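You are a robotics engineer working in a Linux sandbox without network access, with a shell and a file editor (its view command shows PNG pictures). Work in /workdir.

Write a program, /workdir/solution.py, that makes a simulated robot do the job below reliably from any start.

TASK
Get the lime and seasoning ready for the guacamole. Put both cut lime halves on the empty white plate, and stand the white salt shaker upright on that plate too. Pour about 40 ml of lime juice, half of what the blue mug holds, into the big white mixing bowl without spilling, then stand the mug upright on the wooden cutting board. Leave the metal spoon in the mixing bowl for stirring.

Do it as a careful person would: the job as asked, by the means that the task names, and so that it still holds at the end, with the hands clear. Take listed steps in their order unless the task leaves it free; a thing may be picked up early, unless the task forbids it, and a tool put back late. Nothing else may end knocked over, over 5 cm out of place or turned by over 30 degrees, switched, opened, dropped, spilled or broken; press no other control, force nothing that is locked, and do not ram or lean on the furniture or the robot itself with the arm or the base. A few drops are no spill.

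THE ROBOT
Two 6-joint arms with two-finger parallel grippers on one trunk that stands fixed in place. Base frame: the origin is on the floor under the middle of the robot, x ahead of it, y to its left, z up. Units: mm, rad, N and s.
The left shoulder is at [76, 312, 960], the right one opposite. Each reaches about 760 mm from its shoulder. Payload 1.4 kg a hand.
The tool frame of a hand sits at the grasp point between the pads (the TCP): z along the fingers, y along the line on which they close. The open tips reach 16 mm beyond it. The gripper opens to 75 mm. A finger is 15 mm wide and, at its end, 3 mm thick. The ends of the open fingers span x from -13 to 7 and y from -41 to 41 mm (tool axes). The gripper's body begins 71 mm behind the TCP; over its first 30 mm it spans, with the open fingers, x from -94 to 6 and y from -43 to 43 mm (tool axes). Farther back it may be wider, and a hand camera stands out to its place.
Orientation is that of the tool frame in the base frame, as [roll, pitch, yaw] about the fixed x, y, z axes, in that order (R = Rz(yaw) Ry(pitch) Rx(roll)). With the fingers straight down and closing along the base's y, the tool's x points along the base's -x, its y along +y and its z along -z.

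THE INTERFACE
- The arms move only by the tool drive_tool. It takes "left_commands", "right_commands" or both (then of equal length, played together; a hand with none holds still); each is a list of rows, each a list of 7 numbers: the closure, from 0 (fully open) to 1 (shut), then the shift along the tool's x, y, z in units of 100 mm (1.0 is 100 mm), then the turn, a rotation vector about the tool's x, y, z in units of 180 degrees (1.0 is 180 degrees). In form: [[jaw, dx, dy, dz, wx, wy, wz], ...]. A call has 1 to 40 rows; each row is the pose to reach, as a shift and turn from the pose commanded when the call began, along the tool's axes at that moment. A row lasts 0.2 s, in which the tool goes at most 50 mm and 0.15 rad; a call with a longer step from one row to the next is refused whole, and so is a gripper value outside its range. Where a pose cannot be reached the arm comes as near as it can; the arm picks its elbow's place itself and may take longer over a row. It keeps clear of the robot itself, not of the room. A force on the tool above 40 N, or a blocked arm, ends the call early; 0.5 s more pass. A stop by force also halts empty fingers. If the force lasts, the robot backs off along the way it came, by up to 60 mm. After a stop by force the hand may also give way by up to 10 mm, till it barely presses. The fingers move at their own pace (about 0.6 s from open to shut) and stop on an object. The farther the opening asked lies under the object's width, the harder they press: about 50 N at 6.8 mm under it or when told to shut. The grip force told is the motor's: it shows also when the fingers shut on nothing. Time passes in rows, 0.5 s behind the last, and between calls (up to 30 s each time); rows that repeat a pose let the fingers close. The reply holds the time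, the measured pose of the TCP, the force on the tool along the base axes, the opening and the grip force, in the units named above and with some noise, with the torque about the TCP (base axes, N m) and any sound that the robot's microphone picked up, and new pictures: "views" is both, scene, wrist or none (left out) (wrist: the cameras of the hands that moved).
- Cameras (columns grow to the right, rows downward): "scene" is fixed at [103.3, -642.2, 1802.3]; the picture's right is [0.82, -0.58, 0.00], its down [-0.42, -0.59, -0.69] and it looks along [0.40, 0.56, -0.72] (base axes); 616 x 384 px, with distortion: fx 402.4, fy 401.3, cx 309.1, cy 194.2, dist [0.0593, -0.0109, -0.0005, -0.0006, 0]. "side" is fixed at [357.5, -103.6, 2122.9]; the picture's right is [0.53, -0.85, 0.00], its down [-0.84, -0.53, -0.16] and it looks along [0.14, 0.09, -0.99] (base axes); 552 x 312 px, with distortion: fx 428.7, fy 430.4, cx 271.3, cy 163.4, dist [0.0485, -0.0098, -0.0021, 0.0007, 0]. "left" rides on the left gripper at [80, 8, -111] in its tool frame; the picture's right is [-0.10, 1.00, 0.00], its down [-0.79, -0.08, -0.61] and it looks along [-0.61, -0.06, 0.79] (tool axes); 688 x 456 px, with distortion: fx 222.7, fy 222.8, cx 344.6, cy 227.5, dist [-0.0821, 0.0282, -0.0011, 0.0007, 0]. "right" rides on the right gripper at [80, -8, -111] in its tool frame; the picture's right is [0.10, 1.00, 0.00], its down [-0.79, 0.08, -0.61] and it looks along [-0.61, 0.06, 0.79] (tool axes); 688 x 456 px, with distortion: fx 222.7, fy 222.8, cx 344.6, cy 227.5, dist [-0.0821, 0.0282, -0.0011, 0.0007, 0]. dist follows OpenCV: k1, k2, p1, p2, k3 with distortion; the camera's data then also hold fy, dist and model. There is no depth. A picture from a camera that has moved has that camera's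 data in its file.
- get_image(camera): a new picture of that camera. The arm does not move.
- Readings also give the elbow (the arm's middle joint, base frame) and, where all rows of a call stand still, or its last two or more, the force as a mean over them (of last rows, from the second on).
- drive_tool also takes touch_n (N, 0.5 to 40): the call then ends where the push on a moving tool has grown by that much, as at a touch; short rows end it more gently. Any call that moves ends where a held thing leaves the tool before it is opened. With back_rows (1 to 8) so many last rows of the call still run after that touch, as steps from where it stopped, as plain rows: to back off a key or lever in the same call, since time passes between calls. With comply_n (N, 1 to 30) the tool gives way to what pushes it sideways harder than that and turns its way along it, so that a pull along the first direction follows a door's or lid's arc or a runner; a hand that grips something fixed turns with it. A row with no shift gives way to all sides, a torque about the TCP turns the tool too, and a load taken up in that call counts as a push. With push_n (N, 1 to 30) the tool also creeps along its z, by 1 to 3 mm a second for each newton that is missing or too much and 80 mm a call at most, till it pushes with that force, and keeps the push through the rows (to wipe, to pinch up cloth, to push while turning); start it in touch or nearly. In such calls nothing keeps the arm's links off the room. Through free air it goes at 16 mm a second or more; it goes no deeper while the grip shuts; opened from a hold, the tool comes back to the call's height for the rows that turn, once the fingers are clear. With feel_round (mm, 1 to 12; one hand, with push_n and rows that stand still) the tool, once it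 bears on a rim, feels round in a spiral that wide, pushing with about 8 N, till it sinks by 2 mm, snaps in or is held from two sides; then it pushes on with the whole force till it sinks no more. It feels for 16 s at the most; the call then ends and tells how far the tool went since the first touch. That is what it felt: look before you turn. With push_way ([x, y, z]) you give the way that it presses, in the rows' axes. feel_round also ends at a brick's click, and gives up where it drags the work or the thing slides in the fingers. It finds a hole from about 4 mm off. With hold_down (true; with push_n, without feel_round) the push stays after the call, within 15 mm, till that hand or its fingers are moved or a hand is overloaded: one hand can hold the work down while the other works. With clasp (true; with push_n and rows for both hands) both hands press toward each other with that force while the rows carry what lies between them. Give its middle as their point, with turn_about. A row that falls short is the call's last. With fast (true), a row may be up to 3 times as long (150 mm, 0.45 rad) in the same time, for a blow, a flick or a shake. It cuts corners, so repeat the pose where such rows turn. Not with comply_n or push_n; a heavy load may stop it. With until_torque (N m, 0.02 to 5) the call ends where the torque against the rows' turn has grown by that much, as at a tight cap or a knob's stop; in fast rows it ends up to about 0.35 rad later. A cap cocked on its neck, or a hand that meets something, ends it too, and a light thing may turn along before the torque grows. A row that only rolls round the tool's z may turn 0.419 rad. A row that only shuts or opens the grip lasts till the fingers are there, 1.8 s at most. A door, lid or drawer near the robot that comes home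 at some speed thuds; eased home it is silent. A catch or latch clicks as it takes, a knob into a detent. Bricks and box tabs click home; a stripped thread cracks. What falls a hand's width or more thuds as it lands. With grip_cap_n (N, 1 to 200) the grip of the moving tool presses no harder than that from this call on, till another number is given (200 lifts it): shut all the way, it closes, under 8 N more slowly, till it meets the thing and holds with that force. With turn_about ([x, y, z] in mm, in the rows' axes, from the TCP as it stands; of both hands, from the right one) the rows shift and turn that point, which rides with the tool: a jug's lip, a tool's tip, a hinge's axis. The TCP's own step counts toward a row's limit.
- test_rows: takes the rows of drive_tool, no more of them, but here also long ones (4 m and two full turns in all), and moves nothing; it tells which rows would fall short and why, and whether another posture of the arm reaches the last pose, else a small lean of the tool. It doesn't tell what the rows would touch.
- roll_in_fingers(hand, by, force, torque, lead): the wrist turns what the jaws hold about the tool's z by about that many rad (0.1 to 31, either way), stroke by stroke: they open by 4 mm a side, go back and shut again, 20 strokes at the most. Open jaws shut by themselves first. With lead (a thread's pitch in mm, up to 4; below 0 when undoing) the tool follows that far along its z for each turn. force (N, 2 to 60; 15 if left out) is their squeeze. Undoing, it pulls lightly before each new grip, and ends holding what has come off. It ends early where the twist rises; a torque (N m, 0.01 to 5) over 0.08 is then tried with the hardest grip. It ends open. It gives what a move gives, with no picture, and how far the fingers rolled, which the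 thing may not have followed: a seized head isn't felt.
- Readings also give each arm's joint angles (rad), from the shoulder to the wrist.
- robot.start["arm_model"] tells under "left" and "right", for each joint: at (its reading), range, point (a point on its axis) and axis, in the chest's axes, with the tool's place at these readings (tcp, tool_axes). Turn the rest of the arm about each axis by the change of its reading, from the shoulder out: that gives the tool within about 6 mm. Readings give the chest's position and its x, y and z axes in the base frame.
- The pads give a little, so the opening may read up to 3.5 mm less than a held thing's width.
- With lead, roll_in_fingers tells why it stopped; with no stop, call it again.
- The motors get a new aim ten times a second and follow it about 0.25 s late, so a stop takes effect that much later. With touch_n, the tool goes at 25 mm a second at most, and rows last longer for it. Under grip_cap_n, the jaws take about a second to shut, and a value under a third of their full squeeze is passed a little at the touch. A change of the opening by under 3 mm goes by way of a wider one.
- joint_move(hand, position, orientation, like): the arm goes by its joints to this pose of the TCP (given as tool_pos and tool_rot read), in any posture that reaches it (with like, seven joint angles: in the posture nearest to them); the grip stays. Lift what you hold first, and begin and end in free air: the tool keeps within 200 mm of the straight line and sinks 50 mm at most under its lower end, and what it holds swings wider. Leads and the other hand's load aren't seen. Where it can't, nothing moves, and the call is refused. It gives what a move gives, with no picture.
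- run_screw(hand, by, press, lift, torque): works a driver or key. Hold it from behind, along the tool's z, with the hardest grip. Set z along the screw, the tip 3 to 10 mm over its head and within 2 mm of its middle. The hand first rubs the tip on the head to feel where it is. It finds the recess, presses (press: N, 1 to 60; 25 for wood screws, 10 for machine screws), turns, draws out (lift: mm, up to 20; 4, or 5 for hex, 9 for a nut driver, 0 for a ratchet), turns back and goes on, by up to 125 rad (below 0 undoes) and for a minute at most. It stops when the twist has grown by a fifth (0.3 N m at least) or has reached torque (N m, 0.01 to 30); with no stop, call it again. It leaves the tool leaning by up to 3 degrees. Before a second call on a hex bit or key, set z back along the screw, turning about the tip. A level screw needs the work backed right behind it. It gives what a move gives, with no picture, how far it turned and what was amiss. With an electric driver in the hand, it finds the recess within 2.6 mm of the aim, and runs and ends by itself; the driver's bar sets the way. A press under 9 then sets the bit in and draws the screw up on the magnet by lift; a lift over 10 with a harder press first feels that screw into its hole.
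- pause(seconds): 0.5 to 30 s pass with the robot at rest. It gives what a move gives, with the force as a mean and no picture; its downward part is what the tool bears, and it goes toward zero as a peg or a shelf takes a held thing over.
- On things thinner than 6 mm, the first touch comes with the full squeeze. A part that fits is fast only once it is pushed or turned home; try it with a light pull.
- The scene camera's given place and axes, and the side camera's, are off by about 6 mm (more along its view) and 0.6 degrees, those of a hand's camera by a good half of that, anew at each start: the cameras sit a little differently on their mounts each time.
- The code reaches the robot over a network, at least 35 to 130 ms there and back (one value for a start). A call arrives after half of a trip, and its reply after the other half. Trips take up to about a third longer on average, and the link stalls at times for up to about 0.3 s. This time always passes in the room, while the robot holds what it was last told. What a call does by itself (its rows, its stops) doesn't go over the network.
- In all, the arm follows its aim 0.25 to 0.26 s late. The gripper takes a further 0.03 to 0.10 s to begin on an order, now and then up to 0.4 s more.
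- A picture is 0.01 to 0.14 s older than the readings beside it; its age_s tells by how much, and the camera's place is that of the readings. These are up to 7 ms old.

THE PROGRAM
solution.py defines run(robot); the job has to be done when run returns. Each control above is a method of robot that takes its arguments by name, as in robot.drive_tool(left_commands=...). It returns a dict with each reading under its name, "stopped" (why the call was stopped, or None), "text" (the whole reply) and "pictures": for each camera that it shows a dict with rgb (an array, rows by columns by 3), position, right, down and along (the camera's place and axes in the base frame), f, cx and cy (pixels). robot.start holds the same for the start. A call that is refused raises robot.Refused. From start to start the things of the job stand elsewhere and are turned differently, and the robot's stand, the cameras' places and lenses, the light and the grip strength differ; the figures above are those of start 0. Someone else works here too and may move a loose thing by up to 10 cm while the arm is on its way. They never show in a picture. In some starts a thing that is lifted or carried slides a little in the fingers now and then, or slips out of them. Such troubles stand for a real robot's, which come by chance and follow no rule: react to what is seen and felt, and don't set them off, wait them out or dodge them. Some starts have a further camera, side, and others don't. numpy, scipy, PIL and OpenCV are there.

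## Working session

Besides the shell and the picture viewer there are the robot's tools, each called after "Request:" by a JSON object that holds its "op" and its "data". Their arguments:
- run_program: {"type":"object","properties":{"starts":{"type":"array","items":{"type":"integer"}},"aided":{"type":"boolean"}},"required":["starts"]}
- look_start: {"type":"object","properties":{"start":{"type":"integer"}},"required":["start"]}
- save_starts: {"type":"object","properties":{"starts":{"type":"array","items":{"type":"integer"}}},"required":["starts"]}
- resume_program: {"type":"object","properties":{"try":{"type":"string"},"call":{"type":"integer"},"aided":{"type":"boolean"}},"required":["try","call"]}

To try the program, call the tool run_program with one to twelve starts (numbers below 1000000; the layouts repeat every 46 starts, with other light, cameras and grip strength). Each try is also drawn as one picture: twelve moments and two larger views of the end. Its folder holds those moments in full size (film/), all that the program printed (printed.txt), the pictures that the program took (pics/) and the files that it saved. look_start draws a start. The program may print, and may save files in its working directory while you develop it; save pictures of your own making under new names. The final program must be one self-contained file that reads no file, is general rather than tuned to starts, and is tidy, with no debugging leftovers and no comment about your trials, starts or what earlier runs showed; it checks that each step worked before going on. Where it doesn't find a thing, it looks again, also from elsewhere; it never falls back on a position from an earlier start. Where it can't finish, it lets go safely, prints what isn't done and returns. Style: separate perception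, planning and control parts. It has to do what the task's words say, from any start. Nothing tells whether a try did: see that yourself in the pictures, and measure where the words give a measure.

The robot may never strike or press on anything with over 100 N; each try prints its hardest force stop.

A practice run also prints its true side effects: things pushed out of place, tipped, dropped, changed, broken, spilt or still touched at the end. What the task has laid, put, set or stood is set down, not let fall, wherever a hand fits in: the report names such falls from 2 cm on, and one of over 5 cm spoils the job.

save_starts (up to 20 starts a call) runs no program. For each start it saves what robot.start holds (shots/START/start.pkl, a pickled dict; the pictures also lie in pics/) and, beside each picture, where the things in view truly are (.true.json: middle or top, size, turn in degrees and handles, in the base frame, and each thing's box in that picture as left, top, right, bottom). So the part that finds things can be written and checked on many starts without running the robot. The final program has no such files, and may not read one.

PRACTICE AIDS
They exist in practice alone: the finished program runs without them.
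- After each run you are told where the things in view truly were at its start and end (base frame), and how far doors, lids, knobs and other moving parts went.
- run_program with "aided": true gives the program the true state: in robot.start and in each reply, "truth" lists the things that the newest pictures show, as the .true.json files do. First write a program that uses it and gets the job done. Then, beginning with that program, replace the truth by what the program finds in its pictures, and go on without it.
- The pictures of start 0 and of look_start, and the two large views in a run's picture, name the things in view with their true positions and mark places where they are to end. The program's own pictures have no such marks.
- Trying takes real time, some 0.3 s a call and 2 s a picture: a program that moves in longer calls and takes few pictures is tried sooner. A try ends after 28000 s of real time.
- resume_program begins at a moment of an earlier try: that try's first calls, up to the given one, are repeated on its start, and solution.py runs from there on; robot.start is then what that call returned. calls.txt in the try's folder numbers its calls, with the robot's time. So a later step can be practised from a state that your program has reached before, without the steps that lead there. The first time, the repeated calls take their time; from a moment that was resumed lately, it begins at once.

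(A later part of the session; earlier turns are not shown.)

View /workdir/dev/m.png

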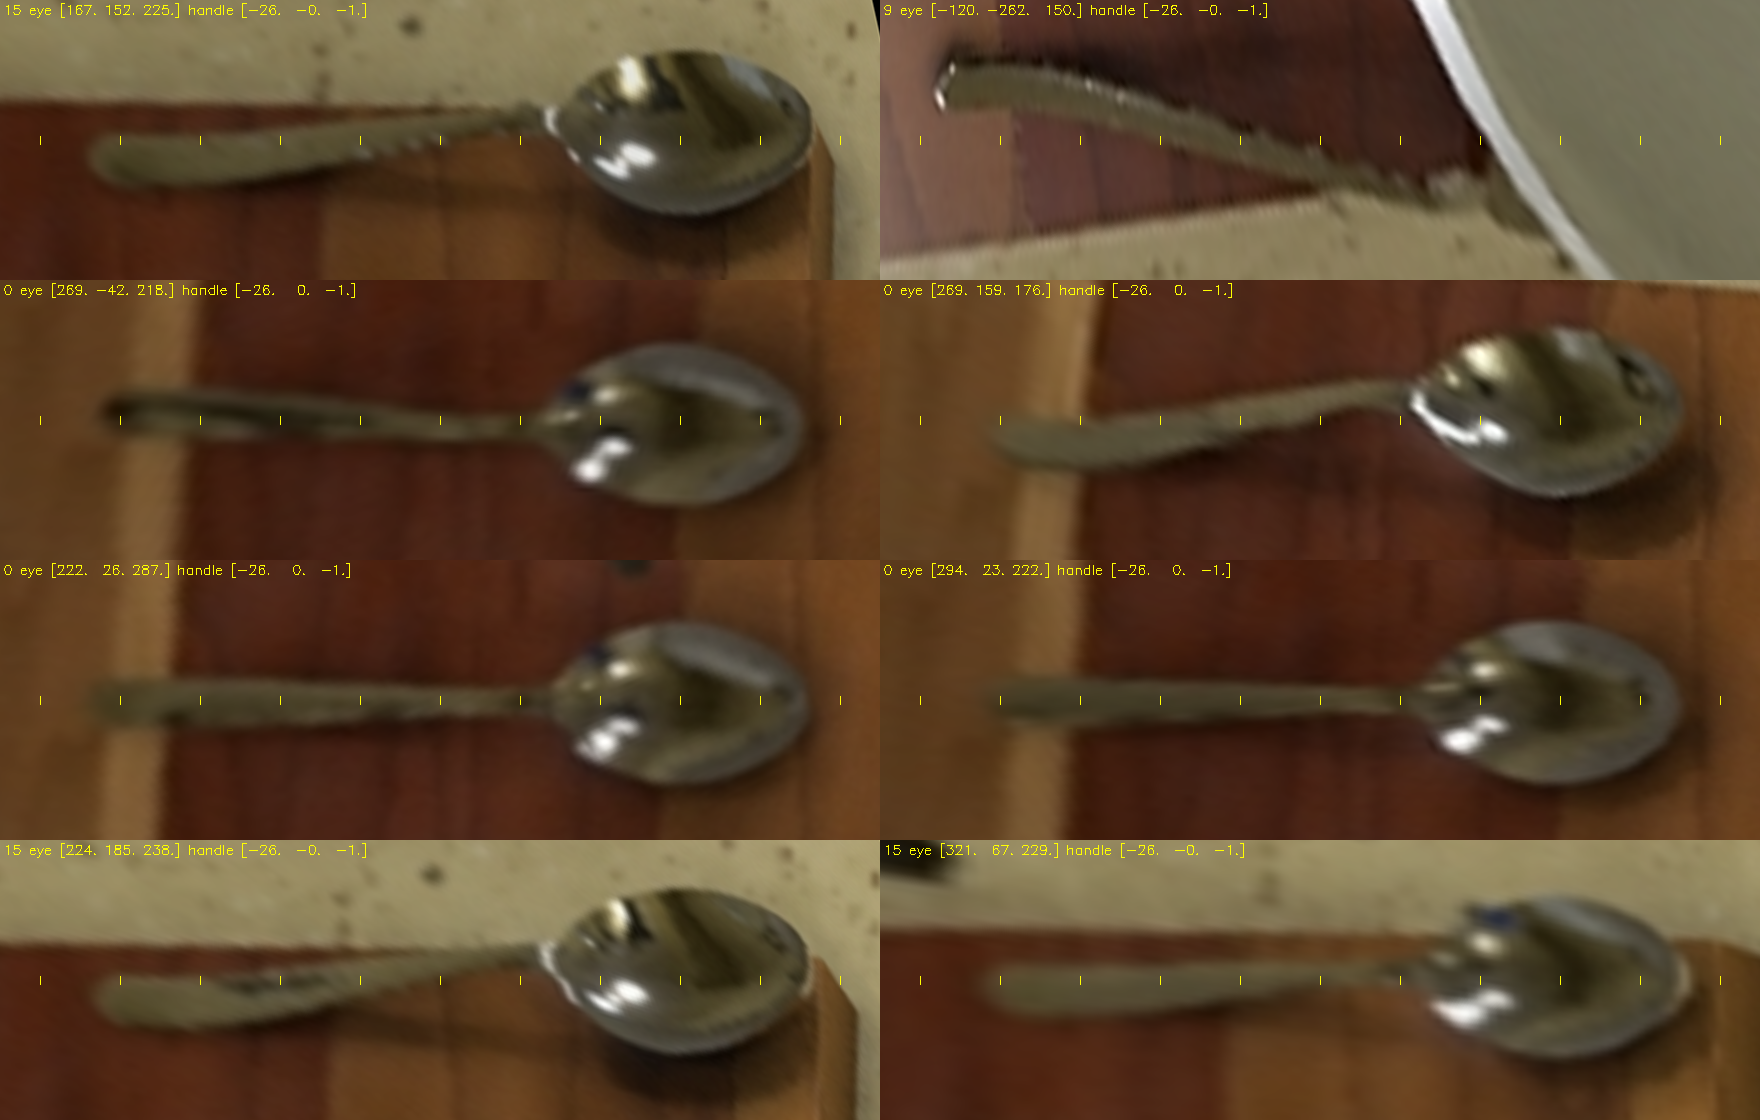

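```bash
cd /workdir; ls -la . src dev runs; cat src/a_geometry.py
```

```text
.:
total 44
drwxr-xr-x  8 agent agent 4096 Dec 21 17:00 .
drwxr-xr-x 22 root  root  4096 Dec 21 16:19 ..
drwxr-xr-x  2 agent agent 4096 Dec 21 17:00 dev
drwxr-xr-x  2 agent agent 4096 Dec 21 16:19 pics
drwxr-xr-x  7 agent agent 4096 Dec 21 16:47 runs
drwxr-xr-x 62 agent agent 4096 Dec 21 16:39 shots
-rw-r--r--  1 agent agent 4974 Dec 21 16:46 solution.py
drwxr-xr-x  2 agent agent 4096 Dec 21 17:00 src
drwxr-xr-x  3 agent agent 4096 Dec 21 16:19 start0

dev:
total 10808
drwxr-xr-x 2 agent agent    4096 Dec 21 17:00 .
drwxr-xr-x 8 agent agent    4096 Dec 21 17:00 ..
-rw-r--r-- 1 agent agent    3548 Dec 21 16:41 base.py
-rw-r--r-- 1 agent agent    1257 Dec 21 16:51 c1.py
-rw-r--r-- 1 agent agent    1611 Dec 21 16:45 cam.py
-rw-r--r-- 1 agent agent    1360 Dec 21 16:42 e1.py
-rw-r--r-- 1 agent agent    1426 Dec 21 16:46 e2.py
-rw-r--r-- 1 agent agent    1222 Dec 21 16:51 f1.py
-rw-r--r-- 1 agent agent     830 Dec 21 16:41 k0.py
-rw-r--r-- 1 agent agent     737 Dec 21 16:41 k1.py
-rw-r--r-- 1 agent agent 1343426 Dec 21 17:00 m.png
-rw-r--r-- 1 agent agent 2521140 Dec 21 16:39 m3.png
-rw-r--r-- 1 agent agent 2509952 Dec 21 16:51 mask_left.npy
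-rw-r--r-- 1 agent agent 2509952 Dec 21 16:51 mask_right.npy
-rw-r--r-- 1 agent agent     793 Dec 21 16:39 mont.py
-rw-r--r-- 1 agent agent     713 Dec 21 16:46 o1.py
-rw-r--r-- 1 agent agent     464 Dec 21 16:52 s1.py
-rw-r--r-- 1 agent agent    1594 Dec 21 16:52 s2.py
-rw-r--r-- 1 agent agent 2042617 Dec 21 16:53 s3.pkl
-rw-r--r-- 1 agent agent    1215 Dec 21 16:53 s3.py
-rw-r--r-- 1 agent agent   36302 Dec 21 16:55 s4.pkl
-rw-r--r-- 1 agent agent    1656 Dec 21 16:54 s4.py
-rw-r--r-- 1 agent agent    1242 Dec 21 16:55 s5.py
-rw-r--r-- 1 agent agent    1195 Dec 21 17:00 sp1.py
-rw-r--r-- 1 agent agent     684 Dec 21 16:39 summ.py
-rw-r--r-- 1 agent agent     506 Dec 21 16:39 summ2.py
-rw-r--r-- 1 agent agent     375 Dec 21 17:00 t0.py
-rw-r--r-- 1 agent agent    8429 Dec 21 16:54 vis.py

runs:
total 28
drwxr-xr-x 7 agent agent 4096 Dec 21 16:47 .
drwxr-xr-x 8 agent agent 4096 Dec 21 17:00 ..
drwxr-xr-x 4 agent agent 4096 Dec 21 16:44 004_start0
drwxr-xr-x 4 agent agent 4096 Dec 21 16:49 005_start0
drwxr-xr-x 4 agent agent 4096 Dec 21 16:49 005_start15
drwxr-xr-x 4 agent agent 4096 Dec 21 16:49 005_start36
drwxr-xr-x 4 agent agent 4096 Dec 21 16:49 005_start9

src:
total 24
drwxr-xr-x 2 agent agent  4096 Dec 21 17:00 .
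drwxr-xr-x 8 agent agent  4096 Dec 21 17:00 ..
-rw-r--r-- 1 agent agent 12866 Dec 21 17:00 a_geometry.py
"""Lime halves and salt onto the plate, half the mug's juice and the spoon into the bowl.

Parts: geometry, perception, planning, control, the job. Units are mm, rad and N.
Poses are 4 x 4 matrices in the base frame. A thing's frame sits in the middle of its foot.
"""
import itertools
from dataclasses import dataclass

import cv2
import numpy as np
from scipy.spatial import ConvexHull
from scipy.spatial.transform import Rotation

# ======================================================================================
# GEOMETRY: poses, the arms' kinematics and the shapes of the hand and of the things
# ======================================================================================

DEG = np.pi / 180
UP = np.array([0.0, 0.0, 1.0])


class Trouble(Exception):
    """A step didn't work; the message says what was seen."""


def unit(v):
    v = np.asarray(v, float)
    return v / np.maximum(np.linalg.norm(v, axis=-1, keepdims=True), 1e-12)


def wrap(angle):
    return (angle + np.pi) % (2 * np.pi) - np.pi


def bearing(v):
    return np.arctan2(v[..., 1], v[..., 0])


def level(angle):
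    """The level unit vector with this bearing."""
    angle = np.asarray(angle, float)
    return np.stack([np.cos(angle), np.sin(angle), 0 * angle], -1)


def shift(v):
    v = np.asarray(v, float)
    pose = np.tile(np.eye(4), v.shape[:-1] + (1, 1))
    pose[..., :3, 3] = v
    return pose


def spin(axis, angle):
    """The turn about axis 0, 1 or 2 by an angle, or by each of many."""
    angle = np.asarray(angle, float)
    i, j = (axis + 1) % 3, (axis + 2) % 3
    pose = np.tile(np.eye(4), angle.shape + (1, 1))
    pose[..., i, i] = pose[..., j, j] = np.cos(angle)
    pose[..., j, i] = np.sin(angle)
    pose[..., i, j] = -np.sin(angle)
    return pose


def nudged(pose, twist):
    """The pose shifted by twist[:3] and turned about its own origin by twist[3:]."""
    out = pose.copy()
    out[:3, :3] = cv2.Rodrigues(np.array(twist[3:], float))[0] @ pose[:3, :3]
    out[:3, 3] += twist[:3]
    return out


def twist_between(a, b):
    """The twist that nudges pose a into pose b."""
    turn = Rotation.from_matrix(b[:3, :3] @ a[:3, :3].T).as_rotvec()
    return np.r_[b[:3, 3] - a[:3, 3], turn]


def inverse(pose):
    return np.linalg.inv(pose)


def carry(pose, points):
    """Points of a frame, in the frame that its pose (or each of many) is given in."""
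    return np.asarray(points, float) @ np.swapaxes(pose[..., :3, :3], -1, -2) + pose[..., None, :3, 3]


def tilt_of(pose):
    return np.arccos(np.clip(pose[..., 2, 2], -1, 1))


def hand_pose(place, heading, pitch, lean=0.0):
    """Fingers pitched from straight down toward the heading, then leant about it."""
    down = np.diag([-1.0, 1.0, -1.0, 1.0])
    return shift(place) @ spin(2, heading) @ spin(0, lean) @ spin(1, -np.asarray(pitch)) @ down


# ---- the arms ------------------------------------------------------------------------

HANDS = ("left", "right")
MIRROR = {"left": -1.0, "right": 1.0}
ARM_BASE = {"left": np.array([60.0, 300.0, 960.0]), "right": np.array([60.0, -300.0, 960.0])}
SHOULDER, UPPER_ARM, WRIST = 20.0, 264.0, 74.0
FOREARM = np.array([245.0, 0.0, 60.0])
FLANGE_TO_TOOL = np.array([[0, 0, 1, 166.3], [0, 1, 0, 0], [-1, 0, 0, -44.0], [0, 0, 0, 1]])
JOINT_LOW = np.array([-2.583, -1.536, 0.035, -1.536, 0.035, -2.059])
JOINT_HIGH = np.array([3.019, 2.059, 3.054, 1.536, 3.107, 2.059])
FULL_OPENING = 75.0


def arm_frames(hand, q):
    """Frames of upper arm, forearm, wrist and tool at the joint angles q[..., 6]."""
    q, side = np.asarray(q, float), MIRROR[hand]
    upper = shift(ARM_BASE[hand]) @ spin(2, side * q[..., 0]) @ shift([SHOULDER, 0, 0]) @ spin(1, q[..., 1])
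    fore = upper @ shift([0, 0, UPPER_ARM]) @ spin(1, q[..., 2] - np.pi / 2)
    wrist = fore @ shift(FOREARM) @ spin(1, q[..., 3])
    flange = wrist @ shift([WRIST, 0, 0]) @ spin(2, side * (np.pi / 2 - q[..., 4])) @ spin(0, side * q[..., 5])
    return upper, fore, wrist, flange @ FLANGE_TO_TOOL


def arm_angles(hand, tool):
    """Joint angles for a tool pose (or many), and the mm of reach that are left over."""
    side = MIRROR[hand]
    flange = tool @ inverse(FLANGE_TO_TOOL)
    centre, along, top = flange[..., :3, 3] - ARM_BASE[hand], flange[..., :3, 0], flange[..., :3, 2]
    heading = bearing(centre)
    ahead, across = level(heading), level(heading + np.pi / 2)
    rise = np.arctan2(along[..., 2], np.sum(along * ahead, -1))
    out = np.sum(centre * ahead, -1) - SHOULDER - WRIST * np.cos(rise)
    high = centre[..., 2] - WRIST * np.sin(rise)
    span, fore, crook = np.hypot(out, high), np.linalg.norm(FOREARM), np.arctan2(FOREARM[2], FOREARM[0])
    bend = np.arccos(np.clip((span**2 - UPPER_ARM**2 - fore**2) / (2 * UPPER_ARM * fore), -1, 1))
    lift = np.arctan2(high, out) + np.arctan2(fore * np.sin(bend), UPPER_ARM + fore * np.cos(bend))
    axis = UP * np.cos(rise)[..., None] - ahead * np.sin(rise)[..., None]
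    swing = np.arcsin(np.clip(np.sum(along * across, -1), -1, 1))
    roll = np.arctan2(np.sum(top * np.cross(along, axis), -1), np.sum(top * axis, -1))
    q = [side * heading, np.pi / 2 - lift, bend + crook, lift - bend - crook - rise,
         np.pi / 2 - side * swing, side * roll]
    return np.stack(q, -1), UPPER_ARM + fore - span


def beads(start, end, radius, gap=None):
    """Spheres (x, y, z, radius) along a line."""
    count = int(np.ceil(np.linalg.norm(np.subtract(end, start)) / (gap or radius))) + 1
    return np.c_[np.linspace(start, end, count), np.full(count, radius)]


def ring(radius, height, bead, count):
    return np.c_[radius * level(np.arange(count) * 2 * np.pi / count) + height * UP, np.full(count, bead)]


LINK_SPHERES = (
    beads((0, 0, 40), (0, 0, UPPER_ARM), 45.0, 56),
    beads((0, 0, 50), FOREARM, 42.0, 50),
    np.array([[40, 0, 0, 42], [WRIST, 0, 0, 38], [WRIST, 0, 50, 38], [35, 0, 50, 36.0]]),
)


def hand_spheres(hand, opening):
    """The hand as spheres in the tool frame: the body, the camera, and the fingers."""
    y = -8 * MIRROR[hand]
    body = [beads((-44, 0, -166), (-44, 0, -110), 33.0), beads((72, y, -125), (-15, 0, -145), 6.0, 14),
            np.array([[87.0, y, -120.0, 17.0]])]
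    body += [beads((x, -32, -84), (x, 32, -84), 18.0, 22) for x in (-8, -44, -80)]
    fingers = [beads((4.3, 1.6, 14.4), (-2.5, 1.6, 14.4), 1.7, 4), beads((3.5, 2.5, 7), (2, 4.3, -13), 3.2, 7),
               beads((-9, 2.5, 5), (-32, 6, -30), 4.5, 11), beads((-1, 8, -27), (-5, 14, -58), 9.0, 16),
               beads((-45, 9, -48), (-80, 11, -66), 11.0, 20)]
    fingers = np.vstack(fingers) + [0, opening / 2, 0, 0]
    return np.vstack(body + [fingers, fingers * [1, -1, 1, 1]])


def robot_spheres(hand, frames, opening, extra=np.zeros((0, 4))):
    """Centres [..., n, 3] and radii [n] of an arm's spheres, with extra ones on the tool."""
    sets = LINK_SPHERES + (np.vstack([hand_spheres(hand, opening), extra]),)
    centres = np.concatenate([carry(frame, s[:, :3]) for frame, s in zip(frames, sets)], -2)
    return centres, np.concatenate([s[:, 3] for s in sets])


class Solid:
    """A convex body that tells its outline and what it hides, as seen from an eye."""

    def __init__(self, points):
        hull = ConvexHull(points)
        face, k = np.nonzero(hull.neighbors > np.arange(len(hull.neighbors))[:, None])
        self.planes = hull.equations
        self.walls = np.unique(hull.equations.round(4), axis=0)
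        self.edge_faces = np.c_[face, hull.neighbors[face, k]]
        self.edges = hull.points[np.c_[hull.simplices[face, (k + 1) % 3], hull.simplices[face, (k + 2) % 3]]]
        self.middle = hull.points[hull.vertices].mean(0)
        self.radius = np.linalg.norm(hull.points - self.middle, axis=1).max()

    def outline(self, eye, gap):
        """Outline points, gap rad apart as seen, and their outward normals."""
        front = self.planes[:, :3] @ eye + self.planes[:, 3] > 0
        edges = self.edges[front[self.edge_faces[:, 0]] != front[self.edge_faces[:, 1]]]
        if not len(edges):
            return np.zeros((0, 3)), np.zeros((0, 3))
        cuts = np.ceil(np.linalg.norm(edges[:, 1] - edges[:, 0], axis=1) / 2).astype(int)
        edge = np.repeat(np.arange(len(edges)), cuts)
        step = (edges[edge, 1] - edges[edge, 0]) / cuts[edge, None]
        points = edges[edge, 0] + step * (np.arange(len(edge)) - (np.cumsum(cuts) - cuts)[edge] + 0.5)[:, None]
        rays = points - eye
        normals = np.cross(rays, step)
        seen_length = np.linalg.norm(normals, axis=1) / np.sum(rays**2, 1)
        normals = unit(normals * np.sign(np.sum((points - self.middle) * normals, 1))[:, None])
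        sight = unit(self.middle - eye)
        across = unit(np.cross(sight, [0.3, 0.5, 0.8]))
        order = np.argsort(np.arctan2(rays @ across, rays @ np.cross(sight, across)))
        way = np.cumsum(seen_length[order])
        keep = order[np.unique(np.searchsorted(way, np.arange(gap / 2, way[-1], gap)))]
        return points[keep], normals[keep]

    def hides(self, eye, points, grow):
        rays = points - eye
        nearest = np.clip(rays @ (self.middle - eye) / np.sum(rays**2, 1), 0, 1)
        hidden = np.linalg.norm(eye + rays * nearest[:, None] - self.middle, axis=1) < self.radius + 2 * grow
        rate = rays[hidden] @ self.walls[:, :3].T
        cut = (grow - self.walls[:, :3] @ eye - self.walls[:, 3]) / np.where(np.abs(rate) < 1e-9, 1e-9, rate)
        enter = np.where(rate < 0, cut, 0).max(1, initial=0)
        leave = np.where(rate >= 0, cut, 1).min(1, initial=1)
        hidden[hidden] = enter < leave
        return hidden


def lathe(profile):
    return Solid(np.vstack([ring(radius, height, 0, 40)[:, :3] for radius, height in profile]))


def block(*spans):
    return Solid(np.array(list(itertools.product(*spans)), float))


FINGER = np.array([(6, 0, 16), (6, 3, 16), (-4, 0, 16), (-4, 3, 16), (-50, 0, -48), (-50, 20, -48),
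                   (6, 0, -71), (6, 28, -57), (-90, 0, -71), (-90, 22, -71)], float)
FINGER_SOLIDS = {side: Solid(FINGER * [1, side, 1]) for side in (-1, 1)}
PALM_SOLIDS = (block((-94, 8), (-50, 50), (-101, -63)), block((-78, -10), (-32, 32), (-200, -101)))
FINGER_EDGES = (((6, 3.1, 16), (6, 8.6, -13)), ((6, 8.6, -13), (6, 25, -52)), ((-3.6, 0, 16), (-36.6, 0, -30)))

# ---- the things ----------------------------------------------------------------------

COUNTER_TOP, BOARD_THICKNESS, PLATE_FLOOR = 915.0, 20.0, 6.0
BOARD_TOP = COUNTER_TOP + BOARD_THICKNESS
BOARD_HALF = np.array([188.5, 257.5])
MUG_HEIGHT, MUG_WALL = 95.0, 37.0
BOWL_HEIGHT, BOWL_RADIUS = 96.0, 109.0
NO_SPHERES = np.zeros((0, 4))


@dataclass
class Shape:
    colour: str  # the colour map in which it stands out
    solids: tuple  # its convex parts, for outlines
    walls: tuple = ()  # (r0, z0, r1, z1, half thickness), turned about its z, for clearance
    knobs: np.ndarray = None  # spheres for the parts that aren't round
    spheres: np.ndarray = None  # all of it as spheres, for carrying


MUG_HANDLE = np.array([(44, 0, 82, 6), (55, 0, 82, 6), (65, 0, 76, 6), (71, 0, 65, 6), (72, 0, 53, 6),
                       (68, 0, 41, 6), (60, 0, 31, 6), (50, 0, 24, 6), (42, 0, 22, 6)], float)
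SPOON_SPHERES = np.vstack([beads((-92, 0, 3), (0, 0, 12), 4.0, 10), beads((8, 0, 13), (30, 0, 10), 4.0, 10),
                           beads((46, 8, 8), (80, 8, 8), 8.0, 12), beads((46, -8, 8), (80, -8, 8), 8.0, 12)])
SHAPES = {
    "board": Shape("wood", (block(BOARD_HALF[0] * np.array([-1, 1]), BOARD_HALF[1] * np.array([-1, 1]),
                                  (0, BOARD_THICKNESS)),)),
    "bowl": Shape("white", (lathe([(55, 0), (74, 4.5), (83.6, 19.3), (95, 38), (100.5, 48.4), (104.6, 63.8),
                                   (109.1, 95.5), (107.9, 96.5)]),),
                  walls=((0, 4, 68, 4, 4), (68, 4, 92, 38, 4), (92, 38, 102, 64, 4), (102, 64, 107, 93, 3))),
    "plate": Shape("white", (lathe([(52.5, 0), (99.2, 19.5), (97.4, 21.1)]),),
                   walls=((0, 3, 58, 3, 3), (58, 3, 98, 18, 3))),
    "mug": Shape("blue", (lathe([(34.6, 0), (37.5, 3.3), (39.2, 93.9), (38, 95.8)]),),
                 walls=((0, 3, 35, 3, 3), (35.5, 3, 37, 93, 2.2)), knobs=MUG_HANDLE,
                 spheres=np.vstack([ring(32, 6, 6, 16), ring(27, 35, 12, 10), ring(27, 62, 12, 10),
                                    ring(34, 90, 5, 18), MUG_HANDLE])),
    "salt": Shape("white", (lathe([(16, 0), (19.9, 2.1), (20.2, 84.3), (15.2, 90), (10, 90.4)]),),
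                  walls=((0, 20, 0, 71, 20), (16, 4, 16, 86, 4)),
                  spheres=np.vstack([beads((0, 0, 20), (0, 0, 71), 20.0), ring(16, 4, 4, 8)])),
    "lime": Shape("green", (lathe([(7.4, 0), (15.9, 5.6), (21.3, 12.1), (23.5, 22.2), (24.5, 27.6)]),),
                  walls=((0, 14, 10, 14, 13), (0, 24, 22, 24, 3.5)),
                  spheres=np.vstack([[(0, 0, 14, 14)], ring(18, 20, 7, 10)])),
}
```

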